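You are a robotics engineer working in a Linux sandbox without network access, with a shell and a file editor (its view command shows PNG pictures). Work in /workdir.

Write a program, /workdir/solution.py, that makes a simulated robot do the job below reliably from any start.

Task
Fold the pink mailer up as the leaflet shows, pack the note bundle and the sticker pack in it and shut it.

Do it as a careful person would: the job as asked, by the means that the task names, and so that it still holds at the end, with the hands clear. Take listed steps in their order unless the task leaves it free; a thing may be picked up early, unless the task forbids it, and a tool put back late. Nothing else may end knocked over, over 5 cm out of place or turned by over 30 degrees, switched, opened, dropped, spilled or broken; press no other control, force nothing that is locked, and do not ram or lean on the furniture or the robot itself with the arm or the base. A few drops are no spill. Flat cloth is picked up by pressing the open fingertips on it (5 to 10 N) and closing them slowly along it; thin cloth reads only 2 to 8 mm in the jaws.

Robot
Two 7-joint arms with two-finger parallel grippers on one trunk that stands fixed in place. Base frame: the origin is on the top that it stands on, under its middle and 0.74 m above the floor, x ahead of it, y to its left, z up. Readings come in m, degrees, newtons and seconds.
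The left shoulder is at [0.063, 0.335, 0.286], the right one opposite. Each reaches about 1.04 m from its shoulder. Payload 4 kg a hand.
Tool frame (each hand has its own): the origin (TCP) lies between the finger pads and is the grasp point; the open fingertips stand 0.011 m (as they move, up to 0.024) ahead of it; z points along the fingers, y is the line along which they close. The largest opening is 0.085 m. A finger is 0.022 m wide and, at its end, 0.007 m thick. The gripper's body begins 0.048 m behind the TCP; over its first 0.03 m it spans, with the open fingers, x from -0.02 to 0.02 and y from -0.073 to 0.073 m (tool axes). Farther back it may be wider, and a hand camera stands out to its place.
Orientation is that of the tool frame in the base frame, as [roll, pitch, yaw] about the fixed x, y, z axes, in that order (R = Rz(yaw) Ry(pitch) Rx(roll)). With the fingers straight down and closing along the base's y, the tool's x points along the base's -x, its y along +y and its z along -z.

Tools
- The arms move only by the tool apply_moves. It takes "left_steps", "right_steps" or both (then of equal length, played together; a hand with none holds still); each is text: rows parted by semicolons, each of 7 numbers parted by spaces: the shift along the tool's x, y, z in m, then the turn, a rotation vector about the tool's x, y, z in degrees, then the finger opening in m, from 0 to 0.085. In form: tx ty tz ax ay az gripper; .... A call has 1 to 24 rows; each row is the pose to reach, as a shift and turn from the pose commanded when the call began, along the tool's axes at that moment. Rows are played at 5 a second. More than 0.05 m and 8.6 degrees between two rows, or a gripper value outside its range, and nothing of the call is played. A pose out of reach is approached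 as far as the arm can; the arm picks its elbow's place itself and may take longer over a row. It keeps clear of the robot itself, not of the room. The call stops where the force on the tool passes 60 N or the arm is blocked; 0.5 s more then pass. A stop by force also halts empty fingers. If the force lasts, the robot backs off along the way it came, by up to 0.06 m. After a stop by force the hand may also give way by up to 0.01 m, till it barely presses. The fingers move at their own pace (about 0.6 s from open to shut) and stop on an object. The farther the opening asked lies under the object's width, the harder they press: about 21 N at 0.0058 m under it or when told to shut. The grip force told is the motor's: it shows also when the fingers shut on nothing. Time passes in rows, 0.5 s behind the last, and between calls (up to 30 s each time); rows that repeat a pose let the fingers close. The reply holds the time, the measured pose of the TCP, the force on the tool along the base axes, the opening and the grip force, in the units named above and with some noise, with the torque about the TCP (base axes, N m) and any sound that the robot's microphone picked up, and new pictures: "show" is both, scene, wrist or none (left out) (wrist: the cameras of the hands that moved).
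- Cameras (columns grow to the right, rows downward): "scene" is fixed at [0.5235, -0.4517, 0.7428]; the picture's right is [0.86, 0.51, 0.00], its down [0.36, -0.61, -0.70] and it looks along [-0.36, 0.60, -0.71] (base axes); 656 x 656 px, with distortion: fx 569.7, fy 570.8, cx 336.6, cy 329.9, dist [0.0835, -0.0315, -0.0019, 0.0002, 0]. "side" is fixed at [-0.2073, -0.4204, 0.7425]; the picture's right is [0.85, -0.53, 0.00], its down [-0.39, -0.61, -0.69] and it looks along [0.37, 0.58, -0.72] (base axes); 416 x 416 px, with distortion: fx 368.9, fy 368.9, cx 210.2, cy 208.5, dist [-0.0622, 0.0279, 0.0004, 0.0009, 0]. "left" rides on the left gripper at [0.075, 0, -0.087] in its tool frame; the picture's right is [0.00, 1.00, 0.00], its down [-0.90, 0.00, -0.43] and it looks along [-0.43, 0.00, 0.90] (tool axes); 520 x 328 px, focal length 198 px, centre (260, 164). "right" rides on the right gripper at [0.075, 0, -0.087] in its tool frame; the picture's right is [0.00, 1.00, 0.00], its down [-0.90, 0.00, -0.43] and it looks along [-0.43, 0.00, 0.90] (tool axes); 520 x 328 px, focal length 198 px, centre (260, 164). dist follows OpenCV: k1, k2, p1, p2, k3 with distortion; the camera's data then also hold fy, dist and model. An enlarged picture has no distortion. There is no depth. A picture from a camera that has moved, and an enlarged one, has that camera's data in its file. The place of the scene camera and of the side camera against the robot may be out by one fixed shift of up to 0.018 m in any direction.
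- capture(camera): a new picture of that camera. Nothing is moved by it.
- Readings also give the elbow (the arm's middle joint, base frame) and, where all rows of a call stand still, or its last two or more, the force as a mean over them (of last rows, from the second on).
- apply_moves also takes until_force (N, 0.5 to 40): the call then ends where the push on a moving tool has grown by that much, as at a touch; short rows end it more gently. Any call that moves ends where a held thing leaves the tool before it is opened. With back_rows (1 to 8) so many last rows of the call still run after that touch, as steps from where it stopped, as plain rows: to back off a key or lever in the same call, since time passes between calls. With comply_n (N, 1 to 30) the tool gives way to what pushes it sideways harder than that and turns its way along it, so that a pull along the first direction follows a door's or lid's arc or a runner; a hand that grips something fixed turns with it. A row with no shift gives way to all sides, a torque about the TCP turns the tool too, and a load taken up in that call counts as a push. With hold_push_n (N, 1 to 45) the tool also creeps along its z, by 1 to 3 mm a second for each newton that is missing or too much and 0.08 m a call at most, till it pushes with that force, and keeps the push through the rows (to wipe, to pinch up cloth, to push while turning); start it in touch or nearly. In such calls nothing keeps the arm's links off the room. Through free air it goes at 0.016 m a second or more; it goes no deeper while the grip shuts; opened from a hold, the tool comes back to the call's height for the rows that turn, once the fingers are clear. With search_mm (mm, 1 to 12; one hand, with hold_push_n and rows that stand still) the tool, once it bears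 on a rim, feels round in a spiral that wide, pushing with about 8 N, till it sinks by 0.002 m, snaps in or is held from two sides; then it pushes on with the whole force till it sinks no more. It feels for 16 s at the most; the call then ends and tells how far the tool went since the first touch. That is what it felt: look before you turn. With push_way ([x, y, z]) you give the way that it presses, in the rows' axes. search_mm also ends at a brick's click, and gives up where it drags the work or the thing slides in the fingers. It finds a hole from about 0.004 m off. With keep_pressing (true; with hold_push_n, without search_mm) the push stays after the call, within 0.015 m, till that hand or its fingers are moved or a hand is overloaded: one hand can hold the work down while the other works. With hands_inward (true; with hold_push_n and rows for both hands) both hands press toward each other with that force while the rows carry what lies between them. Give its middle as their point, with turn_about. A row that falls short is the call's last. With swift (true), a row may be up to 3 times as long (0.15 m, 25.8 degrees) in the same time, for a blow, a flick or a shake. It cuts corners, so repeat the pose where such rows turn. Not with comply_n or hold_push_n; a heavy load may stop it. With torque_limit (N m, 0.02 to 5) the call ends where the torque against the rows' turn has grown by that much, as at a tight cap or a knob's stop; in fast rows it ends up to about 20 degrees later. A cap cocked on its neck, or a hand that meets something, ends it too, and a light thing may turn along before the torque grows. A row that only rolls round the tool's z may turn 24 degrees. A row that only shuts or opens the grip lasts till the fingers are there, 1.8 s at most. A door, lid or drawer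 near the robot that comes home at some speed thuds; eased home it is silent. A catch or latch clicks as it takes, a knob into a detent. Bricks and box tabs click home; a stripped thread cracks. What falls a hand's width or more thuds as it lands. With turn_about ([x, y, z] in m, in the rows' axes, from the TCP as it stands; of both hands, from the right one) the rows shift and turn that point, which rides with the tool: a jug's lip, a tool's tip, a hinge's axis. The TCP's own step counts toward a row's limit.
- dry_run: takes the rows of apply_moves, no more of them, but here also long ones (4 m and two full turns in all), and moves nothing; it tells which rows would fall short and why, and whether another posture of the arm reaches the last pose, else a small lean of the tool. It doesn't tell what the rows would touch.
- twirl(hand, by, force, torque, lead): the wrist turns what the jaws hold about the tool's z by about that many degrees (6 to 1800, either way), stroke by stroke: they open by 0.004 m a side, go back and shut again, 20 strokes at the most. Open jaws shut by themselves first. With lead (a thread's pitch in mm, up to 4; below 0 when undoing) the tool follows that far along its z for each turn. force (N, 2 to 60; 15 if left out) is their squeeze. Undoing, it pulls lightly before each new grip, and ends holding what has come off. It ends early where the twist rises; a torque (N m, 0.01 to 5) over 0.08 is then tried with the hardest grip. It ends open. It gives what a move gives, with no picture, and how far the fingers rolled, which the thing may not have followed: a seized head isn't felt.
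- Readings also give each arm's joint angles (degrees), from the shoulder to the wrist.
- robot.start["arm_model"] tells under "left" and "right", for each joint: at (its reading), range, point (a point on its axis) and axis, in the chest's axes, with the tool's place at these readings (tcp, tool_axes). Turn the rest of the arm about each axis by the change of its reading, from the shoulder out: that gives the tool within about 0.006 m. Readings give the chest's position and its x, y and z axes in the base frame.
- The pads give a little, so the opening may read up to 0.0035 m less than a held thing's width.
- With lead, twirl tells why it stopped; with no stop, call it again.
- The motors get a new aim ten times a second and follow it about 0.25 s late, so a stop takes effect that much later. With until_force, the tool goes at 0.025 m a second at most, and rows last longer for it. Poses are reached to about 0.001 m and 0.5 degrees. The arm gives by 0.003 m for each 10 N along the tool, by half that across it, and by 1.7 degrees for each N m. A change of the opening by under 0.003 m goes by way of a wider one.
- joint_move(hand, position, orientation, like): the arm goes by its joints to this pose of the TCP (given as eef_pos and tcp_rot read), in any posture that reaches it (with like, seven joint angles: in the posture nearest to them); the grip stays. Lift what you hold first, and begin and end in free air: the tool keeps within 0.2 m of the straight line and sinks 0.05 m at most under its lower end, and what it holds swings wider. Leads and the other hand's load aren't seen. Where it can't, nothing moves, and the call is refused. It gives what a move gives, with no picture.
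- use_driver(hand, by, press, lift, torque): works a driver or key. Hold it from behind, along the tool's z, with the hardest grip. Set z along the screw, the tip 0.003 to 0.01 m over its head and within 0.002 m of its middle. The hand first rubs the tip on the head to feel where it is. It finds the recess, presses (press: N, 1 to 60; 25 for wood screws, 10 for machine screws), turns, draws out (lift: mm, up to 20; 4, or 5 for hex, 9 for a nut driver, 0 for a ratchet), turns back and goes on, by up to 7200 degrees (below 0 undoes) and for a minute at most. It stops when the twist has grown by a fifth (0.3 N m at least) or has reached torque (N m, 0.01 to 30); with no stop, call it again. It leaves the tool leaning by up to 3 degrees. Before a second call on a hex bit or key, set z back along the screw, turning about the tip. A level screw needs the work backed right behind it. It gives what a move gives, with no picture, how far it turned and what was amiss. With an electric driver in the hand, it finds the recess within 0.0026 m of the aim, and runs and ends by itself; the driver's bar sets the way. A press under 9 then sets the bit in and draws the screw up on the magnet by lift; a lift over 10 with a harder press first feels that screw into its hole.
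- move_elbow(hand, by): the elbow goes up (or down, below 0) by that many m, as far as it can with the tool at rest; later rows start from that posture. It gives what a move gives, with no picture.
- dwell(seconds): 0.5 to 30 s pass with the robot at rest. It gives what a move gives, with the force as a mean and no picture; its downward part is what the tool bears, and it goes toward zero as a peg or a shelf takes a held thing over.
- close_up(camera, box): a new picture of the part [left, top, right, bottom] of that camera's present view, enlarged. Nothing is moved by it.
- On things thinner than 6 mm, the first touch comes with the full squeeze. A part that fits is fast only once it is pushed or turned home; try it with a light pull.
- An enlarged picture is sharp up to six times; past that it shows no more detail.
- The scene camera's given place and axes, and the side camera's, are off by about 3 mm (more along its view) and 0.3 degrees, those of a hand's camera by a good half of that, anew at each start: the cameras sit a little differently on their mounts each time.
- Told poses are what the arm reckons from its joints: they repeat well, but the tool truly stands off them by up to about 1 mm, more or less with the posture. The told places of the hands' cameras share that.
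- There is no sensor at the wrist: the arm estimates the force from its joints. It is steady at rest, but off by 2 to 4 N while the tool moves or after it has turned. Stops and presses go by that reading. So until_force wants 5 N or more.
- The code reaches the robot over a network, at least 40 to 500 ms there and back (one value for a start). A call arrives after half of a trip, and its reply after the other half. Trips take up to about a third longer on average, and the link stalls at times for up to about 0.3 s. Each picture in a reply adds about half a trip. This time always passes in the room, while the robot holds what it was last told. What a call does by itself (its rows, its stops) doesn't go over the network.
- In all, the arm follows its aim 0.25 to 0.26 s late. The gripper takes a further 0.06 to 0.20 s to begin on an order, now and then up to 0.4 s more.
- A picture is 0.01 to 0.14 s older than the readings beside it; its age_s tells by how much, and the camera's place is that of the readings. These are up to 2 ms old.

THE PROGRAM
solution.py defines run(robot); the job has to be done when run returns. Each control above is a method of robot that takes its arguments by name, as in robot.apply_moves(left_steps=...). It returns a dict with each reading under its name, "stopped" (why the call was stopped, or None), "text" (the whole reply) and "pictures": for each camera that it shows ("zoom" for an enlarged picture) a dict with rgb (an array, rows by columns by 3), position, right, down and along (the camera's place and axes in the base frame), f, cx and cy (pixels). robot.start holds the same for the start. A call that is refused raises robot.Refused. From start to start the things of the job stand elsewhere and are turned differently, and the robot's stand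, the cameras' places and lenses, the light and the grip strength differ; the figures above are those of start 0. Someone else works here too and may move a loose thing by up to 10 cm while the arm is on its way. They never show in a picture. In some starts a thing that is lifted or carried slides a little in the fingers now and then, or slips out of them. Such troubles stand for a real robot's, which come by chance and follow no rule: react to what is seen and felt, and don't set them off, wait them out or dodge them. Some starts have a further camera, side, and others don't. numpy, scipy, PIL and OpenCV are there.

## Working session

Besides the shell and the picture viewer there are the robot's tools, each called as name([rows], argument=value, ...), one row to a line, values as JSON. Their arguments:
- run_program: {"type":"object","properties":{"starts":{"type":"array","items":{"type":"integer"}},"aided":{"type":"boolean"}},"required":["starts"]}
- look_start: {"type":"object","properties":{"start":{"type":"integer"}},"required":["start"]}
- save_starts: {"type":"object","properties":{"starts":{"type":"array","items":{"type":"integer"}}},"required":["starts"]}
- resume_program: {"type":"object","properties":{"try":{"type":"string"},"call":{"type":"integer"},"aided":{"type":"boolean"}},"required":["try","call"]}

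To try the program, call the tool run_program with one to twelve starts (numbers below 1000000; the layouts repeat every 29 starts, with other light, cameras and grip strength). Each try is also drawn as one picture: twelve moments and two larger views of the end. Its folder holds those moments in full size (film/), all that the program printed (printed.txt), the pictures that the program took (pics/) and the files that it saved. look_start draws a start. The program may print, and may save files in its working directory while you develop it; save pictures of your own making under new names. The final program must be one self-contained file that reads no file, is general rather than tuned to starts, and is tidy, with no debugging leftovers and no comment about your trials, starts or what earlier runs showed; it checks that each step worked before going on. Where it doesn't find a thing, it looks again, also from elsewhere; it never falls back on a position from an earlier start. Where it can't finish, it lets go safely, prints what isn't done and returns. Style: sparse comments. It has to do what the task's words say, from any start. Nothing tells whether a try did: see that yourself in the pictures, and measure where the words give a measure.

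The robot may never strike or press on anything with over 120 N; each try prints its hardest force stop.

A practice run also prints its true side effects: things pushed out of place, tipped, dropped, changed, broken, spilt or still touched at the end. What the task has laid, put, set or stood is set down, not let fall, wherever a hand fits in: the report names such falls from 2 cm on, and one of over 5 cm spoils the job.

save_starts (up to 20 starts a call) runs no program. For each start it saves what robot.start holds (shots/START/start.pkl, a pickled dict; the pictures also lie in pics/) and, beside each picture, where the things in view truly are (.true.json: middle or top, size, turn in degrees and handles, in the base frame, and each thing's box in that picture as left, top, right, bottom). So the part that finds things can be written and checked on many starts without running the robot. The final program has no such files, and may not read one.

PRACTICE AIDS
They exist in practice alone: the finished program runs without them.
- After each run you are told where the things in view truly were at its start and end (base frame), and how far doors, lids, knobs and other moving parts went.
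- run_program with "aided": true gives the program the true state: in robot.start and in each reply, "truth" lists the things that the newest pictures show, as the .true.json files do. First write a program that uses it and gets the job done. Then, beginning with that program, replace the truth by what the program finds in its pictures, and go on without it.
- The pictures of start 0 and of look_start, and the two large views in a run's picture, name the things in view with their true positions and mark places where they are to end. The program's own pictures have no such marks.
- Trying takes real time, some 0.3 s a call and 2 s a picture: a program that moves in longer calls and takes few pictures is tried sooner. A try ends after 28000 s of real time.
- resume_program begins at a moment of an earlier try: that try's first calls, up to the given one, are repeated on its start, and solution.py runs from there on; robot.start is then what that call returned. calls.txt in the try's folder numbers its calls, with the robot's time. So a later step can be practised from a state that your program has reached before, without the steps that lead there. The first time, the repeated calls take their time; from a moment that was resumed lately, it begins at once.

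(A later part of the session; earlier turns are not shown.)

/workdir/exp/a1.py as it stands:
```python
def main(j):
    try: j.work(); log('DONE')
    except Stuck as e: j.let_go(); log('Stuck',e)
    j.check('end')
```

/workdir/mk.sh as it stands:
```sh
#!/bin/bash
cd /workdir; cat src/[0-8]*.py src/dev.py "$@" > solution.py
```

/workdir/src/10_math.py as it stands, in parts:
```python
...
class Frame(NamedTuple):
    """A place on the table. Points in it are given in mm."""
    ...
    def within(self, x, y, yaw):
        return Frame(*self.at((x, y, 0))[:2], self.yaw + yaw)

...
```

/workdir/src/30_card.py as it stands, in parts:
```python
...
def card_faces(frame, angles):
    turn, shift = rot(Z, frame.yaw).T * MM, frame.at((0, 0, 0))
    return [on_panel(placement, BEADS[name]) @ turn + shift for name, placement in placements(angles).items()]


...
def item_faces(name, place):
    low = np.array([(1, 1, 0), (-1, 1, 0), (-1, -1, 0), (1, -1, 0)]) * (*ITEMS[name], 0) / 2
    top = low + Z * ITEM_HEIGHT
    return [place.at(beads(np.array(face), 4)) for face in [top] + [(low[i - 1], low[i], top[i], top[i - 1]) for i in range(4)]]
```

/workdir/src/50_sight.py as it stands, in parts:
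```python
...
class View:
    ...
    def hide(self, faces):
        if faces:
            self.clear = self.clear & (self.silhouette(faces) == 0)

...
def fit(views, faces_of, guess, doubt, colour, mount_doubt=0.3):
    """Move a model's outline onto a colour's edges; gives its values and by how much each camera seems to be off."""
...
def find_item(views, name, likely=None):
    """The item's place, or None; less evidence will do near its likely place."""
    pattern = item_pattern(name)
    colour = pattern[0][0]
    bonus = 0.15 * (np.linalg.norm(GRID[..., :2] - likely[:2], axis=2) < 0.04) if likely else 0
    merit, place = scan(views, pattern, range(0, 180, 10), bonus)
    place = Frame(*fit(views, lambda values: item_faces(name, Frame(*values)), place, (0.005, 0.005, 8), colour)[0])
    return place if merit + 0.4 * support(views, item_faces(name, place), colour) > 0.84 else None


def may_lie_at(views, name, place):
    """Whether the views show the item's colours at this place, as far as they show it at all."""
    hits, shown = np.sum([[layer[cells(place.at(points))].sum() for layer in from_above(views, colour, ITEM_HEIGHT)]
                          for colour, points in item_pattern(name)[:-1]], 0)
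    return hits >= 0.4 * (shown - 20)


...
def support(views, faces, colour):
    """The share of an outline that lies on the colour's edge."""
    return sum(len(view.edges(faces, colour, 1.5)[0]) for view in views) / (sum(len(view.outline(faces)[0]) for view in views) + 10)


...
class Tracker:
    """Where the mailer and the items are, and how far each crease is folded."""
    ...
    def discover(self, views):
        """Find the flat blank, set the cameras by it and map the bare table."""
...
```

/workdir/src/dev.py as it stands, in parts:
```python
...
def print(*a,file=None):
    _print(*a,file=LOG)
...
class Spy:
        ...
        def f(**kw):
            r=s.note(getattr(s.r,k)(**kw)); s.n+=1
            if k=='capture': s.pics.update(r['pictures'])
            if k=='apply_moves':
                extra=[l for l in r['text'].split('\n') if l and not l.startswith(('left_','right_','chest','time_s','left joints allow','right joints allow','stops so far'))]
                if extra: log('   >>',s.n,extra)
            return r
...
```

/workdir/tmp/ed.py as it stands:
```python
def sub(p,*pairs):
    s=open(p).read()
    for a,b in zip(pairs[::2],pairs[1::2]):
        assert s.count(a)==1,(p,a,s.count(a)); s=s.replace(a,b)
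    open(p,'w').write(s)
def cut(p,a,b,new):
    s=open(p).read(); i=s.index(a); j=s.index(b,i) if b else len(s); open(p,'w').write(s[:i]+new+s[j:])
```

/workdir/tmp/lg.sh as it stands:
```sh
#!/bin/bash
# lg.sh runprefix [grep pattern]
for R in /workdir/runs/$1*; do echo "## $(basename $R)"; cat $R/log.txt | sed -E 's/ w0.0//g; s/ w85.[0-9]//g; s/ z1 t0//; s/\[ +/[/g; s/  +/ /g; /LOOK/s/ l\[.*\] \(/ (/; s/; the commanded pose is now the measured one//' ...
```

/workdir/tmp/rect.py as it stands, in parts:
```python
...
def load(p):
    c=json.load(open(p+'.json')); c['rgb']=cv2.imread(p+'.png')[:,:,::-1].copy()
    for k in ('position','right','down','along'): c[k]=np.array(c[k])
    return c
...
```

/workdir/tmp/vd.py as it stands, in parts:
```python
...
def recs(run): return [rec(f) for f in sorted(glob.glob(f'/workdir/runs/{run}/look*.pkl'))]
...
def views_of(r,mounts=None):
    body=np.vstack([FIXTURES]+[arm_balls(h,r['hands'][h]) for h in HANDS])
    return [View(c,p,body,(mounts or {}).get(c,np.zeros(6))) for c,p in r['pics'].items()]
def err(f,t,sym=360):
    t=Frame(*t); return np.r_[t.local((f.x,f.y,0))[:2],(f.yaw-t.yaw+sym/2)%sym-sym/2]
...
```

run_program(starts=[58,59,60,61,62,63,64,65], aided=true)

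```text
start 58: the program ran to its end; ended at 12 s after 8 calls; force stops 0; side effects: none; picture: runs/057_start58/film.png
truly, at the start (base frame, m): pink mailer middle [0.162, 0.111, 0.001], turned 115.0 degrees; note bundle middle [0.01, -0.187, 0.009], turned 61.0 degrees; pink mailer inside top [0.159, 0.109, 0.002], turned 115.0 degrees; sticker pack middle [0.242, 0.372, 0.009], turned 120.0 degrees; pink mailer left front ear middle [0.284, 0.049, 0.001], turned to -0.0 degrees (shut 90.0, open 0.0); pink mailer left wall top middle [0.225, -0.02, 0.001], turned to 0.0 degrees (shut 90.0, open 0.0); pink mailer left inner wall middle [0.238, -0.048, 0.001], turned to 0.0 degrees (shut 90.0, open 0.0); pink mailer left outer wall middle [0.211, 0.008, 0.001], turned to -0.0 degrees (shut 90.0, open 0.0); pink mailer front wall middle [0.238, 0.147, 0.001], turned to 0.0 degrees (shut 90.0, open 0.0); pink mailer left back ear middle [0.134, -0.022, 0.001], turned to 0.0 degrees (shut 90.0, open 0.0); pink mailer right front ear middle [0.191, 0.244, 0.001], turned to -0.0 degrees (shut 90.0, open 0.0); pink mailer back wall middle [0.086, 0.075, 0.001], turned to -0.0 degrees (shut 90.0, open 0.0)
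truly, at the end (base frame, m): pink mailer middle [0.162, 0.111, 0.001], turned 115.0 degrees; note bundle middle [0.01, -0.187, 0.009], turned 61.0 degrees; pink mailer inside top [0.159, 0.109, 0.002], turned 115.0 degrees; sticker pack middle [0.242, 0.372, 0.009], turned 120.0 degrees; pink mailer front wall middle [0.238, 0.147, 0.001], turned to 0.0 degrees (shut 90.0, open 0.0); pink mailer right front ear middle [0.191, 0.244, 0.001], turned to -0.0 degrees (shut 90.0, open 0.0); pink mailer left front ear middle [0.284, 0.049, 0.001], turned to -0.0 degrees (shut 90.0, open 0.0); pink mailer left inner wall middle [0.238, -0.048, 0.001], turned to 0.0 degrees (shut 90.0, open 0.0); pink mailer left wall top middle [0.225, -0.02, 0.001], turned to 0.0 degrees (shut 90.0, open 0.0); pink mailer right outer wall middle [0.113, 0.215, 0.001], turned to -0.0 degrees (shut 90.0, open 0.0); pink mailer left outer wall middle [0.211, 0.008, 0.001], turned to -0.0 degrees (shut 90.0, open 0.0); pink mailer right wall top middle [0.1, 0.242, 0.001], turned to 0.0 degrees (shut 90.0, open 0.0); slotted wall middle [0.222, -0.445, 0.044], turned 90.0 degrees; pink mailer right inner wall middle [0.087, 0.27, 0.001], turned to 0.0 degrees (shut 90.0, open 0.0); plywood wall middle [0.184, -0.445, 0.044], turned 90.0 degrees; pink mailer left back ear middle [0.134, -0.022, 0.001], turned to 0.0 degrees (shut 90.0, open 0.0)
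truly, parts that move: pink mailer left front ear turns from 90 (shut) to 0 (open) degrees: -0 at the start, -0 to -0 on the way, -0 at the end; pink mailer left wall top turns from 90 (shut) to 0 (open) degrees: 0 at the start, 0 to 0 on the way, 0 at the end; pink mailer left inner wall turns from 90 (shut) to 0 (open) degrees: 0 at the start, 0 to 0 on the way, 0 at the end; pink mailer left outer wall turns from 90 (shut) to 0 (open) degrees: -0 at the start, -0 to -0 on the way, -0 at the end; pink mailer front wall turns from 90 (shut) to 0 (open) degrees: 0 at the start, 0 to 0 on the way, 0 at the end; pink mailer left back ear turns from 90 (shut) to 0 (open) degrees: 0 at the start, 0 to 0 on the way, 0 at the end; pink mailer right front ear turns from 90 (shut) to 0 (open) degrees: -0 at the start, -0 to -0 on the way, -0 at the end; pink mailer back wall turns from 90 (shut) to 0 (open) degrees: -0 at the start, -0 to -0 on the way, -0 at the end

start 59: the program ran to its end; ended at 12 s after 8 calls; force stops 0; side effects: none; picture: runs/057_start59/film.png
truly, at the start (base frame, m): pink mailer middle [0.19, -0.013, 0.001], turned 107.0 degrees; note bundle middle [0.194, -0.315, 0.009], turned -5.0 degrees; pink mailer inside top [0.186, -0.014, 0.002], turned 107.0 degrees; sticker pack middle [0.049, 0.224, 0.009], turned 14.0 degrees; pink mailer front wall middle [0.27, 0.011, 0.001], turned to 0.0 degrees (shut 90.0, open 0.0); pink mailer right front ear middle [0.238, 0.115, 0.001], turned to -0.0 degrees (shut 90.0, open 0.0); pink mailer left front ear middle [0.3, -0.092, 0.001], turned to -0.0 degrees (shut 90.0, open 0.0); pink mailer right outer wall middle [0.157, 0.097, 0.001], turned to -0.0 degrees (shut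 90.0, open 0.0); pink mailer right wall top middle [0.148, 0.126, 0.001], turned to 0.0 degrees (shut 90.0, open 0.0); pink mailer right inner wall middle [0.139, 0.156, 0.001], turned to 0.0 degrees (shut 90.0, open 0.0); pink mailer left inner wall middle [0.24, -0.181, 0.001], turned to 0.0 degrees (shut 90.0, open 0.0); pink mailer left outer wall middle [0.223, -0.122, 0.001], turned to -0.0 degrees (shut 90.0, open 0.0); pink mailer left wall top middle [0.231, -0.152, 0.001], turned to 0.0 degrees (shut 90.0, open 0.0); pink mailer right back ear middle [0.079, 0.067, 0.001], turned to 0.0 degrees (shut 90.0, open 0.0); pink mailer back wall middle [0.109, -0.037, 0.001], turned to -0.0 degrees (shut 90.0, open 0.0)
truly, at the end (base frame, m): pink mailer middle [0.19, -0.013, 0.001], turned 107.0 degrees; note bundle middle [0.194, -0.315, 0.009], turned -5.0 degrees; pink mailer inside top [0.186, -0.014, 0.002], turned 107.0 degrees; sticker pack middle [0.049, 0.224, 0.009], turned 14.0 degrees; pink mailer left inner wall middle [0.24, -0.181, 0.001], turned to 0.0 degrees (shut 90.0, open 0.0); pink mailer left wall top middle [0.231, -0.152, 0.001], turned to 0.0 degrees (shut 90.0, open 0.0); pink mailer left front ear middle [0.3, -0.092, 0.001], turned to -0.0 degrees (shut 90.0, open 0.0); pink mailer right front ear middle [0.238, 0.115, 0.001], turned to -0.0 degrees (shut 90.0, open 0.0); pink mailer left outer wall middle [0.223, -0.122, 0.001], turned to -0.0 degrees (shut 90.0, open 0.0); pink mailer right wall top middle [0.148, 0.126, 0.001], turned to 0.0 degrees (shut 90.0, open 0.0); pink mailer right inner wall middle [0.139, 0.156, 0.001], turned to 0.0 degrees (shut 90.0, open 0.0); pink mailer left back ear middle [0.141, -0.14, 0.001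], turned to 0.0 degrees (shut 90.0, open 0.0); pink mailer right outer wall middle [0.157, 0.097, 0.001], turned to -0.0 degrees (shut 90.0, open 0.0); pink mailer front wall middle [0.27, 0.011, 0.001], turned to 0.0 degrees (shut 90.0, open 0.0); pink mailer back wall middle [0.109, -0.037, 0.001], turned to -0.0 degrees (shut 90.0, open 0.0); pink mailer left lid wing middle [0.056, -0.156, 0.001], turned to 0.0 degrees (shut 90.0, open 0.0)
truly, parts that move: pink mailer front wall turns from 90 (shut) to 0 (open) degrees: 0 at the start, 0 to 0 on the way, 0 at the end; pink mailer right front ear turns from 90 (shut) to 0 (open) degrees: -0 at the start, -0 to -0 on the way, -0 at the end; pink mailer left front ear turns from 90 (shut) to 0 (open) degrees: -0 at the start, -0 to -0 on the way, -0 at the end; pink mailer right outer wall turns from 90 (shut) to 0 (open) degrees: -0 at the start, -0 to -0 on the way, -0 at the end; pink mailer right wall top turns from 90 (shut) to 0 (open) degrees: 0 at the start, 0 to 0 on the way, 0 at the end; pink mailer right inner wall turns from 90 (shut) to 0 (open) degrees: 0 at the start, 0 to 0 on the way, 0 at the end; pink mailer left inner wall turns from 90 (shut) to 0 (open) degrees: 0 at the start, 0 to 0 on the way, 0 at the end; pink mailer left outer wall turns from 90 (shut) to 0 (open) degrees: -0 at the start, -0 to -0 on the way, -0 at the end

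start 60: the program ran to its end; ended at 9 s after 8 calls; force stops 0; side effects: none; picture: runs/057_start60/film.png
truly, at the start (base frame, m): pink mailer middle [0.175, 0.03, 0.001], turned 71.0 degrees; note bundle middle [0.158, -0.209, 0.01], turned -137.0 degrees; pink mailer inside top [0.172, 0.032, 0.002], turned 71.0 degrees; sticker pack middle [0.197, 0.334, 0.009], turned -152.0 degrees; pink mailer front wall middle [0.255, 0.003, 0.001], turned to 0.0 degrees (shut 90.0, open 0.0); pink mailer right front ear middle [0.289, 0.106, 0.001], turned to -0.0 degrees (shut 90.0, open 0.0); pink mailer left front ear middle [0.219, -0.099, 0.001], turned to -0.0 degrees (shut 90.0, open 0.0); pink mailer right outer wall middle [0.212, 0.139, 0.001], turned to -0.0 degrees (shut 90.0, open 0.0); pink mailer left outer wall middle [0.138, -0.078, 0.001], turned to -0.0 degrees (shut 90.0, open 0.0); pink mailer right wall top middle [0.222, 0.168, 0.001], turned to 0.0 degrees (shut 90.0, open 0.0); pink mailer left wall top middle [0.129, -0.107, 0.001], turned to -0.0 degrees (shut 90.0, open 0.0); pink mailer right inner wall middle [0.232, 0.197, 0.001], turned to 0.0 degrees (shut 90.0, open 0.0); pink mailer left inner wall middle [0.119, -0.136, 0.001], turned to -0.0 degrees (shut 90.0, open 0.0); pink mailer back wall middle [0.095, 0.058, 0.001], turned to -0.0 degrees (shut 90.0, open 0.0); pink mailer right back ear middle [0.132, 0.159, 0.001], turned to 0.0 degrees (shut 90.0, open 0.0)
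truly, at the end (base frame, m): pink mailer middle [0.175, 0.03, 0.001], turned 71.0 degrees; note bundle middle [0.158, -0.209, 0.01], turned -137.0 degrees; pink mailer inside top [0.172, 0.032, 0.002], turned 71.0 degrees; sticker pack middle [0.197, 0.334, 0.009], turned -152.0 degrees; pink mailer right inner wall middle [0.232, 0.197, 0.001], turned to 0.0 degrees (shut 90.0, open 0.0); pink mailer right front ear middle [0.289, 0.106, 0.001], turned to -0.0 degrees (shut 90.0, open 0.0); pink mailer right wall top middle [0.222, 0.168, 0.001], turned to 0.0 degrees (shut 90.0, open 0.0); pink mailer right outer wall middle [0.212, 0.139, 0.001], turned to -0.0 degrees (shut 90.0, open 0.0); pink mailer left front ear middle [0.219, -0.099, 0.001], turned to -0.0 degrees (shut 90.0, open 0.0); pink mailer right back ear middle [0.132, 0.159, 0.001], turned to 0.0 degrees (shut 90.0, open 0.0); pink mailer front wall middle [0.255, 0.003, 0.001], turned to 0.0 degrees (shut 90.0, open 0.0); pink mailer left inner wall middle [0.119, -0.136, 0.001], turned to -0.0 degrees (shut 90.0, open 0.0); pink mailer left wall top middle [0.129, -0.107, 0.001], turned to -0.0 degrees (shut 90.0, open 0.0); pink mailer left outer wall middle [0.138, -0.078, 0.001], turned to -0.0 degrees (shut 90.0, open 0.0); slotted wall middle [0.222, -0.445, 0.044], turned 90.0 degrees; plywood wall middle [0.184, -0.445, 0.044], turned 90.0 degrees
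truly, parts that move: pink mailer front wall turns from 90 (shut) to 0 (open) degrees: 0 at the start, 0 to 0 on the way, 0 at the end; pink mailer right front ear turns from 90 (shut) to 0 (open) degrees: -0 at the start, -0 to -0 on the way, -0 at the end; pink mailer left front ear turns from 90 (shut) to 0 (open) degrees: -0 at the start, -0 to -0 on the way, -0 at the end; pink mailer right outer wall turns from 90 (shut) to 0 (open) degrees: -0 at the start, -0 to -0 on the way, -0 at the end; pink mailer left outer wall turns from 90 (shut) to 0 (open) degrees: -0 at the start, -0 to -0 on the way, -0 at the end; pink mailer right wall top turns from 90 (shut) to 0 (open) degrees: 0 at the start, 0 to 0 on the way, 0 at the end; pink mailer left wall top turns from 90 (shut) to 0 (open) degrees: -0 at the start, -0 to -0 on the way, -0 at the end; pink mailer right inner wall turns from 90 (shut) to 0 (open) degrees: 0 at the start, 0 to 0 on the way, 0 at the end

start 61: the program ran to its end; ended at 12 s after 8 calls; force stops 0; side effects: none; picture: runs/057_start61/film.png
truly, at the start (base frame, m): pink mailer middle [0.133, -0.026, 0.001], turned -81.0 degrees; note bundle middle [0.23, 0.253, 0.009], turned -2.0 degrees; pink mailer inside top [0.137, -0.025, 0.002], turned -81.0 degrees; sticker pack middle [0.27, -0.215, 0.009], turned 0.0 degrees; leaflet middle [0.52, -0.096, 0.133], turned -91.0 degrees; pink mailer right lid wing middle [0.316, -0.098, 0.001], turned to 0.0 degrees (shut 90.0, open 0.0); pink mailer tuck flap middle [0.378, 0.011, 0.001], turned to -0.0 degrees (shut 90.0, open 0.0); pink mailer left lid wing middle [0.286, 0.097, 0.001], turned to 0.0 degrees (shut 90.0, open 0.0); pink mailer right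 back ear middle [0.231, -0.12, 0.001], turned to 0.0 degrees (shut 90.0, open 0.0); pink mailer lid middle [0.299, -0.001, 0.001], turned to -0.0 degrees (shut 90.0, open 0.0); pink mailer back wall middle [0.217, -0.013, 0.001], turned to -0.0 degrees (shut 90.0, open 0.0); pink mailer left back ear middle [0.199, 0.093, 0.001], turned to 0.0 degrees (shut 90.0, open 0.0); pink mailer right inner wall middle [0.159, -0.199, 0.001], turned to 0.0 degrees (shut 90.0, open 0.0); pink mailer right wall top middle [0.155, -0.169, 0.001], turned to 0.0 degrees (shut 90.0, open 0.0); pink mailer right outer wall middle [0.15, -0.139, 0.001], turned to -0.0 degrees (shut 90.0, open 0.0); pink mailer left outer wall middle [0.116, 0.088, 0.001], turned to -0.0 degrees (shut 90.0, open 0.0)
truly, at the end (base frame, m): pink mailer middle [0.133, -0.026, 0.001], turned -81.0 degrees; note bundle middle [0.23, 0.253, 0.009], turned -2.0 degrees; pink mailer inside top [0.137, -0.025, 0.002], turned -81.0 degrees; sticker pack middle [0.27, -0.215, 0.009], turned 0.0 degrees; leaflet middle [0.52, -0.096, 0.133], turned -91.0 degrees; pink mailer right lid wing middle [0.316, -0.098, 0.001], turned to 0.0 degrees (shut 90.0, open 0.0); pink mailer left lid wing middle [0.286, 0.097, 0.001], turned to 0.0 degrees (shut 90.0, open 0.0); pink mailer right back ear middle [0.231, -0.12, 0.001], turned to 0.0 degrees (shut 90.0, open 0.0); pink mailer left back ear middle [0.199, 0.093, 0.001], turned to 0.0 degrees (shut 90.0, open 0.0); pink mailer right inner wall middle [0.159, -0.199, 0.001], turned to 0.0 degrees (shut 90.0, open 0.0); pink mailer right wall top middle [0.155, -0.169, 0.001], turned to 0.0 degrees (shut 90.0, open 0.0); pink mailer right outer wall middle [0.15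, -0.139, 0.001], turned to -0.0 degrees (shut 90.0, open 0.0); pink mailer lid middle [0.299, -0.001, 0.001], turned to -0.0 degrees (shut 90.0, open 0.0); pink mailer tuck flap middle [0.378, 0.011, 0.001], turned to -0.0 degrees (shut 90.0, open 0.0); pink mailer back wall middle [0.217, -0.013, 0.001], turned to -0.0 degrees (shut 90.0, open 0.0); pink mailer left inner wall middle [0.107, 0.148, 0.001], turned to 0.0 degrees (shut 90.0, open 0.0)
truly, parts that move: pink mailer right lid wing turns from 90 (shut) to 0 (open) degrees: 0 at the start, 0 to 0 on the way, 0 at the end; pink mailer tuck flap turns from 90 (shut) to 0 (open) degrees: -0 at the start, -0 to -0 on the way, -0 at the end; pink mailer left lid wing turns from 90 (shut) to 0 (open) degrees: 0 at the start, 0 to 0 on the way, 0 at the end; pink mailer right back ear turns from 90 (shut) to 0 (open) degrees: 0 at the start, 0 to 0 on the way, 0 at the end; pink mailer lid turns from 90 (shut) to 0 (open) degrees: -0 at the start, -0 to -0 on the way, -0 at the end; pink mailer back wall turns from 90 (shut) to 0 (open) degrees: -0 at the start, -0 to -0 on the way, -0 at the end; pink mailer left back ear turns from 90 (shut) to 0 (open) degrees: 0 at the start, 0 to 0 on the way, 0 at the end; pink mailer right inner wall turns from 90 (shut) to 0 (open) degrees: 0 at the start, 0 to 0 on the way, 0 at the end

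start 62: the program ran to its end; ended at 11 s after 8 calls; force stops 0; side effects: none; picture: runs/057_start62/film.png
truly, at the start (base frame, m): pink mailer middle [0.247, 0.014, 0.001], turned 117.0 degrees; note bundle middle [0.316, -0.253, 0.009], turned 122.0 degrees; pink mailer inside top [0.244, 0.012, 0.002], turned 117.0 degrees; sticker pack middle [0.282, 0.353, 0.009], turned 136.0 degrees; pink mailer left inner wall middle [0.326, -0.144, 0.001], turned to 0.0 degrees (shut 90.0, open 0.0); pink mailer left front ear middle [0.37, -0.046, 0.001], turned to -0.0 degrees (shut 90.0, open 0.0); pink mailer left wall top middle [0.312, -0.116, 0.001], turned to 0.0 degrees (shut 90.0, open 0.0); pink mailer left outer wall middle [0.298, -0.089, 0.001], turned to -0.0 degrees (shut 90.0, open 0.0); pink mailer right front ear middle [0.273, 0.147, 0.001], turned to -0.0 degrees (shut 90.0, open 0.0); pink mailer front wall middle [0.323, 0.051, 0.001], turned to 0.0 degrees (shut 90.0, open 0.0); pink mailer left back ear middle [0.221, -0.12, 0.001], turned to 0.0 degrees (shut 90.0, open 0.0); pink mailer right outer wall middle [0.196, 0.116, 0.001], turned to -0.0 degrees (shut 90.0, open 0.0); pink mailer right wall top middle [0.182, 0.144, 0.001], turned to 0.0 degrees (shut 90.0, open 0.0); pink mailer right inner wall middle [0.169, 0.171, 0.001], turned to 0.0 degrees (shut 90.0, open 0.0); slotted wall middle [0.272, -0.495, 0.044], turned 90.0 degrees
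truly, at the end (base frame, m): pink mailer middle [0.247, 0.014, 0.001], turned 117.0 degrees; note bundle middle [0.316, -0.253, 0.009], turned 122.0 degrees; pink mailer inside top [0.244, 0.012, 0.002], turned 117.0 degrees; sticker pack middle [0.282, 0.353, 0.009], turned 136.0 degrees; pink mailer left inner wall middle [0.326, -0.144, 0.001], turned to 0.0 degrees (shut 90.0, open 0.0); pink mailer right front ear middle [0.273, 0.147, 0.001], turned to -0.0 degrees (shut 90.0, open 0.0); pink mailer left wall top middle [0.312, -0.116, 0.001], turned to 0.0 degrees (shut 90.0, open 0.0); pink mailer left outer wall middle [0.298, -0.089, 0.001], turned to -0.0 degrees (shut 90.0, open 0.0); pink mailer left back ear middle [0.221, -0.12, 0.001], turned to 0.0 degrees (shut 90.0, open 0.0); pink mailer right outer wall middle [0.196, 0.116, 0.001], turned to -0.0 degrees (shut 90.0, open 0.0); pink mailer right wall top middle [0.182, 0.144, 0.001], turned to 0.0 degrees (shut 90.0, open 0.0); pink mailer front wall middle [0.323, 0.051, 0.001], turned to 0.0 degrees (shut 90.0, open 0.0); pink mailer right inner wall middle [0.169, 0.171, 0.001], turned to 0.0 degrees (shut 90.0, open 0.0); pink mailer left front ear middle [0.37, -0.046, 0.001], turned to -0.0 degrees (shut 90.0, open 0.0); pink mailer left lid wing middle [0.14, -0.151, 0.001], turned to 0.0 degrees (shut 90.0, open 0.0); pink mailer back wall middle [0.172, -0.024, 0.001], turned to -0.0 degrees (shut 90.0, open 0.0)
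truly, parts that move: pink mailer left inner wall turns from 90 (shut) to 0 (open) degrees: 0 at the start, 0 to 0 on the way, 0 at the end; pink mailer left front ear turns from 90 (shut) to 0 (open) degrees: -0 at the start, -0 to -0 on the way, -0 at the end; pink mailer left wall top turns from 90 (shut) to 0 (open) degrees: 0 at the start, 0 to 0 on the way, 0 at the end; pink mailer left outer wall turns from 90 (shut) to 0 (open) degrees: -0 at the start, -0 to -0 on the way, -0 at the end; pink mailer right front ear turns from 90 (shut) to 0 (open) degrees: -0 at the start, -0 to -0 on the way, -0 at the end; pink mailer front wall turns from 90 (shut) to 0 (open) degrees: 0 at the start, 0 to 0 on the way, 0 at the end; pink mailer left back ear turns from 90 (shut) to 0 (open) degrees: 0 at the start, 0 to 0 on the way, 0 at the end; pink mailer right outer wall turns from 90 (shut) to 0 (open) degrees: -0 at the start, -0 to -0 on the way, -0 at the end

start 63: the program ran to its end; ended at 12 s after 8 calls; force stops 0; side effects: none; picture: runs/057_start63/film.png
truly, at the start (base frame, m): pink mailer middle [0.177, 0.057, 0.001], turned 119.0 degrees; note bundle middle [0.065, -0.195, 0.009], turned -158.0 degrees; pink mailer inside top [0.174, 0.055, 0.002], turned 119.0 degrees; sticker pack middle [0.259, 0.275, 0.009], turned -2.0 degrees; pink mailer left front ear middle [0.302, 0.003, 0.001], turned to -0.0 degrees (shut 90.0, open 0.0); pink mailer left inner wall middle [0.263, -0.096, 0.001], turned to 0.0 degrees (shut 90.0, open 0.0); pink mailer left wall top middle [0.248, -0.07, 0.001], turned to 0.0 degrees (shut 90.0, open 0.0); pink mailer left outer wall middle [0.233, -0.043, 0.001], turned to -0.0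 degrees (shut 90.0, open 0.0); pink mailer front wall middle [0.251, 0.098, 0.001], turned to 0.0 degrees (shut 90.0, open 0.0); pink mailer right front ear middle [0.197, 0.192, 0.001], turned to -0.0 degrees (shut 90.0, open 0.0); pink mailer left back ear middle [0.158, -0.078, 0.001], turned to 0.0 degrees (shut 90.0, open 0.0); pink mailer back wall middle [0.103, 0.016, 0.001], turned to -0.0 degrees (shut 90.0, open 0.0); pink mailer right outer wall middle [0.122, 0.157, 0.001], turned to -0.0 degrees (shut 90.0, open 0.0); pink mailer left lid wing middle [0.077, -0.112, 0.001], turned to 0.0 degrees (shut 90.0, open 0.0); pink mailer right wall top middle [0.107, 0.184, 0.001], turned to 0.0 degrees (shut 90.0, open 0.0)
truly, at the end (base frame, m): pink mailer middle [0.177, 0.057, 0.001], turned 119.0 degrees; note bundle middle [0.065, -0.195, 0.009], turned -158.0 degrees; pink mailer inside top [0.174, 0.055, 0.002], turned 119.0 degrees; sticker pack middle [0.259, 0.275, 0.009], turned -2.0 degrees; pink mailer left inner wall middle [0.263, -0.096, 0.001], turned to 0.0 degrees (shut 90.0, open 0.0); pink mailer front wall middle [0.251, 0.098, 0.001], turned to 0.0 degrees (shut 90.0, open 0.0); pink mailer right front ear middle [0.197, 0.192, 0.001], turned to -0.0 degrees (shut 90.0, open 0.0); pink mailer left wall top middle [0.248, -0.07, 0.001], turned to 0.0 degrees (shut 90.0, open 0.0); pink mailer left outer wall middle [0.233, -0.043, 0.001], turned to -0.0 degrees (shut 90.0, open 0.0); pink mailer left front ear middle [0.302, 0.003, 0.001], turned to -0.0 degrees (shut 90.0, open 0.0); pink mailer left back ear middle [0.158, -0.078, 0.001], turned to 0.0 degrees (shut 90.0, open 0.0); pink mailer right outer wall middle [0.122, 0.157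, 0.001], turned to -0.0 degrees (shut 90.0, open 0.0); pink mailer right wall top middle [0.107, 0.184, 0.001], turned to 0.0 degrees (shut 90.0, open 0.0); pink mailer right inner wall middle [0.092, 0.211, 0.001], turned to 0.0 degrees (shut 90.0, open 0.0); slotted wall middle [0.222, -0.445, 0.044], turned 90.0 degrees; plywood wall middle [0.184, -0.445, 0.044], turned 90.0 degrees
truly, parts that move: pink mailer left front ear turns from 90 (shut) to 0 (open) degrees: -0 at the start, -0 to -0 on the way, -0 at the end; pink mailer left inner wall turns from 90 (shut) to 0 (open) degrees: 0 at the start, 0 to 0 on the way, 0 at the end; pink mailer left wall top turns from 90 (shut) to 0 (open) degrees: 0 at the start, 0 to 0 on the way, 0 at the end; pink mailer left outer wall turns from 90 (shut) to 0 (open) degrees: -0 at the start, -0 to -0 on the way, -0 at the end; pink mailer front wall turns from 90 (shut) to 0 (open) degrees: 0 at the start, 0 to 0 on the way, 0 at the end; pink mailer right front ear turns from 90 (shut) to 0 (open) degrees: -0 at the start, -0 to -0 on the way, -0 at the end; pink mailer left back ear turns from 90 (shut) to 0 (open) degrees: 0 at the start, 0 to 0 on the way, 0 at the end; pink mailer back wall turns from 90 (shut) to 0 (open) degrees: -0 at the start, -0 to -0 on the way, -0 at the end

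start 64: the program ran to its end; ended at 14 s after 8 calls; force stops 0; side effects: none; picture: runs/057_start64/film.png
truly, at the start (base frame, m): pink mailer middle [0.279, 0.023, 0.001], turned 69.0 degrees; note bundle middle [0.199, -0.245, 0.009], turned 1.0 degrees; pink mailer inside top [0.275, 0.024, 0.002], turned 69.0 degrees; sticker pack middle [0.155, 0.344, 0.009], turned 3.0 degrees; pink mailer front wall middle [0.358, -0.007, 0.001], turned to 0.0 degrees (shut 90.0, open 0.0); pink mailer left front ear middle [0.318, -0.108, 0.001], turned to -0.0 degrees (shut 90.0, open 0.0); pink mailer right front ear middle [0.395, 0.094, 0.001], turned to -0.0 degrees (shut 90.0, open 0.0); pink mailer left outer wall middle [0.238, -0.084, 0.001], turned to -0.0 degrees (shut 90.0, open 0.0); pink mailer left wall top middle [0.227, -0.113, 0.001], turned to 0.0 degrees (shut 90.0, open 0.0); pink mailer left inner wall middle [0.216, -0.141, 0.001], turned to 0.0 degrees (shut 90.0, open 0.0); pink mailer right outer wall middle [0.32, 0.13, 0.001], turned to -0.0 degrees (shut 90.0, open 0.0); pink mailer right wall top middle [0.332, 0.158, 0.001], turned to 0.0 degrees (shut 90.0, open 0.0); pink mailer right inner wall middle [0.342, 0.187, 0.001], turned to 0.0 degrees (shut 90.0, open 0.0); pink mailer back wall middle [0.2, 0.053, 0.001], turned to -0.0 degrees (shut 90.0, open 0.0); pink mailer left back ear middle [0.163, -0.048, 0.001], turned to 0.0 degrees (shut 90.0, open 0.0); pink mailer right back ear middle [0.241, 0.153, 0.001], turned to 0.0 degrees (shut 90.0, open 0.0)
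truly, at the end (base frame, m): pink mailer middle [0.279, 0.023, 0.001], turned 69.0 degrees; note bundle middle [0.199, -0.245, 0.009], turned 1.0 degrees; pink mailer inside top [0.275, 0.024, 0.002], turned 69.0 degrees; sticker pack middle [0.155, 0.344, 0.009], turned 3.0 degrees; pink mailer right inner wall middle [0.342, 0.187, 0.001], turned to 0.0 degrees (shut 90.0, open 0.0); pink mailer right wall top middle [0.332, 0.158, 0.001], turned to 0.0 degrees (shut 90.0, open 0.0); pink mailer right outer wall middle [0.32, 0.13, 0.001], turned to -0.0 degrees (shut 90.0, open 0.0); pink mailer right back ear middle [0.241, 0.153, 0.001], turned to 0.0 degrees (shut 90.0, open 0.0); pink mailer left front ear middle [0.318, -0.108, 0.001], turned to -0.0 degrees (shut 90.0, open 0.0); pink mailer left inner wall middle [0.216, -0.141, 0.001], turned to 0.0 degrees (shut 90.0, open 0.0); pink mailer left wall top middle [0.227, -0.113, 0.001], turned to 0.0 degrees (shut 90.0, open 0.0); pink mailer right front ear middle [0.395, 0.094, 0.001], turned to -0.0 degrees (shut 90.0, open 0.0); pink mailer left outer wall middle [0.238, -0.084, 0.001], turned to -0.0 degrees (shut 90.0, open 0.0); pink mailer right lid wing middle [0.157, 0.176, 0.001], turned to 0.0 degrees (shut 90.0, open 0.0); pink mailer back wall middle [0.2, 0.053, 0.001], turned to -0.0 degrees (shut 90.0, open 0.0); pink mailer front wall middle [0.358, -0.007, 0.001], turned to 0.0 degrees (shut 90.0, open 0.0)
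truly, parts that move: pink mailer front wall turns from 90 (shut) to 0 (open) degrees: 0 at the start, 0 to 0 on the way, 0 at the end; pink mailer left front ear turns from 90 (shut) to 0 (open) degrees: -0 at the start, -0 to -0 on the way, -0 at the end; pink mailer right front ear turns from 90 (shut) to 0 (open) degrees: -0 at the start, -0 to -0 on the way, -0 at the end; pink mailer left outer wall turns from 90 (shut) to 0 (open) degrees: -0 at the start, -0 to -0 on the way, -0 at the end; pink mailer left wall top turns from 90 (shut) to 0 (open) degrees: 0 at the start, 0 to 0 on the way, 0 at the end; pink mailer left inner wall turns from 90 (shut) to 0 (open) degrees: 0 at the start, 0 to 0 on the way, 0 at the end; pink mailer right outer wall turns from 90 (shut) to 0 (open) degrees: -0 at the start, -0 to -0 on the way, -0 at the end; pink mailer right wall top turns from 90 (shut) to 0 (open) degrees: 0 at the start, 0 to 0 on the way, 0 at the end

start 65: the program ran to its end; ended at 10 s after 8 calls; force stops 0; side effects: none; picture: runs/057_start65/film.png
truly, at the start (base frame, m): pink mailer middle [0.195, 0.089, 0.001], turned 108.0 degrees; note bundle middle [0.201, -0.236, 0.009], turned -35.0 degrees; pink mailer inside top [0.191, 0.088, 0.002], turned 108.0 degrees; sticker pack middle [0.168, 0.388, 0.009], turned -16.0 degrees; pink mailer left front ear middle [0.307, 0.012, 0.001], turned to -0.0 degrees (shut 90.0, open 0.0); pink mailer left wall top middle [0.24, -0.049, 0.001], turned to 0.0 degrees (shut 90.0, open 0.0); pink mailer left inner wall middle [0.249, -0.078, 0.001], turned to 0.0 degrees (shut 90.0, open 0.0); pink mailer left outer wall middle [0.23, -0.019, 0.001], turned to -0.0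 degrees (shut 90.0, open 0.0); pink mailer front wall middle [0.275, 0.116, 0.001], turned to 0.0 degrees (shut 90.0, open 0.0); pink mailer left back ear middle [0.149, -0.039, 0.001], turned to 0.0 degrees (shut 90.0, open 0.0); pink mailer right front ear middle [0.24, 0.218, 0.001], turned to -0.0 degrees (shut 90.0, open 0.0); pink mailer back wall middle [0.114, 0.063, 0.001], turned to -0.0 degrees (shut 90.0, open 0.0); pink mailer right outer wall middle [0.159, 0.198, 0.001], turned to -0.0 degrees (shut 90.0, open 0.0); pink mailer left lid wing middle [0.064, -0.057, 0.001], turned to 0.0 degrees (shut 90.0, open 0.0); pink mailer right wall top middle [0.149, 0.227, 0.001], turned to 0.0 degrees (shut 90.0, open 0.0)
truly, at the end (base frame, m): pink mailer middle [0.195, 0.089, 0.001], turned 108.0 degrees; note bundle middle [0.201, -0.236, 0.009], turned -35.0 degrees; pink mailer inside top [0.191, 0.088, 0.002], turned 108.0 degrees; sticker pack middle [0.168, 0.388, 0.009], turned -16.0 degrees; pink mailer right front ear middle [0.24, 0.218, 0.001], turned to -0.0 degrees (shut 90.0, open 0.0); pink mailer front wall middle [0.275, 0.116, 0.001], turned to 0.0 degrees (shut 90.0, open 0.0); pink mailer left inner wall middle [0.249, -0.078, 0.001], turned to 0.0 degrees (shut 90.0, open 0.0); pink mailer right outer wall middle [0.159, 0.198, 0.001], turned to -0.0 degrees (shut 90.0, open 0.0); pink mailer left wall top middle [0.24, -0.049, 0.001], turned to 0.0 degrees (shut 90.0, open 0.0); pink mailer right wall top middle [0.149, 0.227, 0.001], turned to 0.0 degrees (shut 90.0, open 0.0); pink mailer left front ear middle [0.307, 0.012, 0.001], turned to -0.0 degrees (shut 90.0, open 0.0); pink mailer right inner wall middle [0.14, 0.256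, 0.001], turned to 0.0 degrees (shut 90.0, open 0.0); pink mailer left outer wall middle [0.23, -0.019, 0.001], turned to -0.0 degrees (shut 90.0, open 0.0); pink mailer left back ear middle [0.149, -0.039, 0.001], turned to 0.0 degrees (shut 90.0, open 0.0); pink mailer right back ear middle [0.082, 0.166, 0.001], turned to 0.0 degrees (shut 90.0, open 0.0); pink mailer back wall middle [0.114, 0.063, 0.001], turned to -0.0 degrees (shut 90.0, open 0.0)
truly, parts that move: pink mailer left front ear turns from 90 (shut) to 0 (open) degrees: -0 at the start, -0 to -0 on the way, -0 at the end; pink mailer left wall top turns from 90 (shut) to 0 (open) degrees: 0 at the start, 0 to 0 on the way, 0 at the end; pink mailer left inner wall turns from 90 (shut) to 0 (open) degrees: 0 at the start, 0 to 0 on the way, 0 at the end; pink mailer left outer wall turns from 90 (shut) to 0 (open) degrees: -0 at the start, -0 to -0 on the way, -0 at the end; pink mailer front wall turns from 90 (shut) to 0 (open) degrees: 0 at the start, 0 to 0 on the way, 0 at the end; pink mailer left back ear turns from 90 (shut) to 0 (open) degrees: 0 at the start, 0 to 0 on the way, 0 at the end; pink mailer right front ear turns from 90 (shut) to 0 (open) degrees: -0 at the start, -0 to -0 on the way, -0 at the end; pink mailer back wall turns from 90 (shut) to 0 (open) degrees: -0 at the start, -0 to -0 on the way, -0 at the end
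```

```bash
cd /workdir && W=200 tmp/lg.sh 057; python - <<'E'
import pickle,glob,cv2,numpy as np
B=[np.pad(pickle.load(open(f,'rb'))[::-1,::-1]*255,2,constant_values=128) for f in sorted(glob.glob('runs/057*/bare.pkl'))]
cv2.imwrite('tmp/m.png',np.vstack([np.hstack(B[:4]),np.hstack(B[4:])]))
E
./mk.sh exp/a1.py
```

```text
## 057_start58
5 SEE (162 111 115) [0. 1.3 0. ] 0.98 n[0 -1 0] s[2 1 -1]
 clear s right 44 [0.28 0.42]
## 057_start59
5 SEE (190 -13 107) [1.1 1. 0.1] 0.99 n[0 1 0] s[-1 1 0]
 clear s right 60 [0.28 -0.26]
## 057_start60
5 SEE (175 30 71) [0.7 1.3 -0.1] 0.97 n[1 -1 0] s[-1 -3 -1]
 clear n left 49 [0.24 -0.28]
 clear s right 60 [0.22 0.4 ]
## 057_start61
5 SEE (133 -26 -81) [-0.2 -1.2 -0.2] 0.99 n[0 -1 -1] s[-1 -1 0]
 clear n left 49 [0.32 0.4 ]
 clear s left 44 [0.32 -0.24]
## 057_start62
5 SEE (247 14 117) [-0.6 0.5 -0. ] 0.91 n[0 -1 0] s[-1 0 -2]
 clear s left 44 [0.32 0.4 ]
## 057_start63
5 SEE (177 57 119) [-0. -0.6 0. ] 0.92 n[-1 0 0] s[1 0 1]
 clear s right 44 [0.22 0.4 ]
## 057_start64
5 SEE (279 23 69) [0.6 1.4 -0. ] 0.99 n[-1 0 -1] s[-3 3 2]
 clear n left 49 [0.22 -0.28]
 clear s left 44 [0.32 0.4 ]
## 057_start65
5 SEE (195 89 108) [-0.5 1.6 0. ] 0.99 n[0 -1 0] s[3 -4 65]
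 clear n left 49 [0.22 -0.3 ]
```

View /workdir/tmp/m.png

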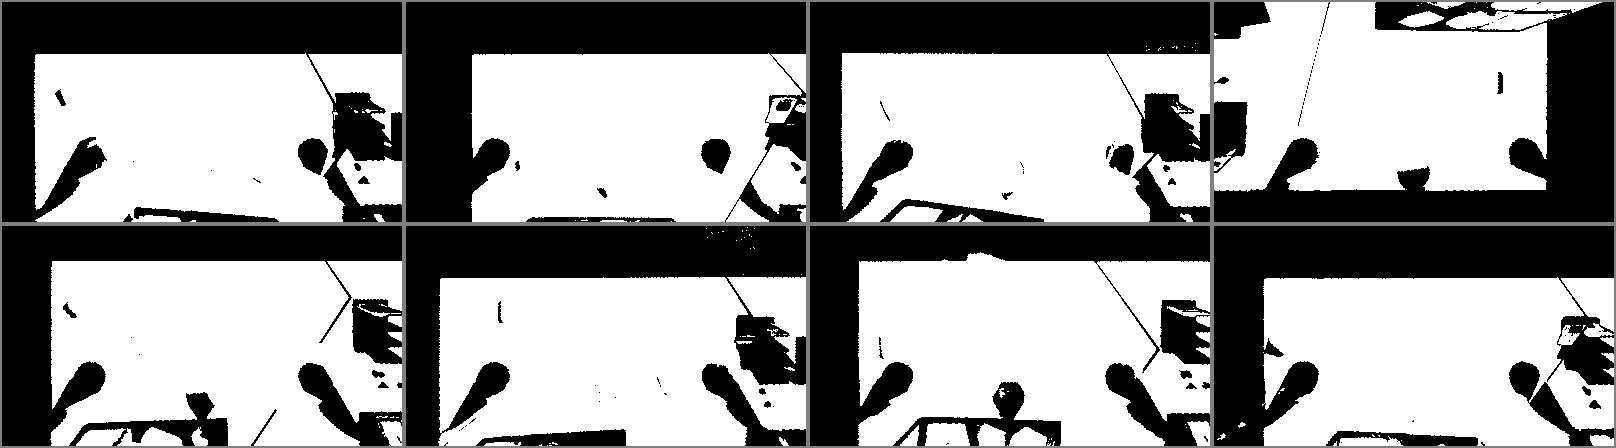

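```bash
cd /workdir && python - <<'E'
import sys; sys.path.insert(0,'tmp')
from ed import *
cut('src/50_sight.py',"    place = Frame(*fit(views, lambda values: item_faces",'def may_lie_at','''    fits = [Frame(*fit(views, lambda values: item_faces(name, Frame(*values)), place.within(0, 0, turn), (0.008, 0.008, 15), colour)[0])
            for turn in (0, 45, 90, 135)]
    share, place = max((support(views, item_faces(name, place), colour), place) for place in fits)
    return place if merit + 0.4 * share > 0.84 else None


''')
E
cat > tmp/v8.py <<'E'
# item finder on recorded views
exec(open('/workdir/tmp/vd.py').read())
n=0; E=[]
def go(tag,V,r):
    tall=[f[f[:,2]>0.019] for f in card_faces(Frame(*r['tframe']),r['tangles'])]
    for v in V: v.hide([f for f in tall if len(f)>2])
    for k in r['titems']:
        p=find_item(V,k); e=err(p,r['titems'][k],180) if p else None
        if not p or np.abs(e).max()>4: print(tag,k[0],p and e.round(),end=' | ')
        else: E.append(e)
for run in sys.argv[1:]:
    R=recs(run); K=Tracker(); V=views_of(R[0])+views_of(R[1]); K.discover(V); go(run[-2:]+'S',V,R[1])
    for i,r in enumerate(R):
        if i>1 and r['tangles']['lid']<30 and ('move_item' in r['tag'] or r['tag'].startswith('insp') and (i%8==3 or i>21)): go(run[-2:]+r['tag'][0]+str(i),views_of(r,K.mounts),r)
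print(len(E),np.std(E,0))
E
cd tmp; (python v8.py 057_start{58,59,60,61,62,63,64,65} 056_start56 056_start32 050_start58 > o1.txt & python v8.py 056_start57 047_start42 050_start51 050_start30 >o2.txt; wait); cat o1.txt o2.txt; cd ..; ./mk.sh exp/a1.py
```

```text
56a24 n None | 32i11 n [-3.  5. -1.] | 32a26 s None | 69 [1.23 1.18 0.77]
57i3 s None | 57i11 s None | 57a22 s None | 57i23 s None | 57a24 n None | 42a2 s [-4. -4. -2.] | 42i3 s [-5. -2. -3.] | 42i11 n None | 42i11 s [-6. -4. -3.] | 51i3 s [-2. -6. -1.] | 51i11 s [-2. -7. -1.] | 51i23 s [-1. -6.  0.] | 51a26 n None | 30i23 n [-1. -4. -0.] | 50 [1.14 1.39 0.71]
```

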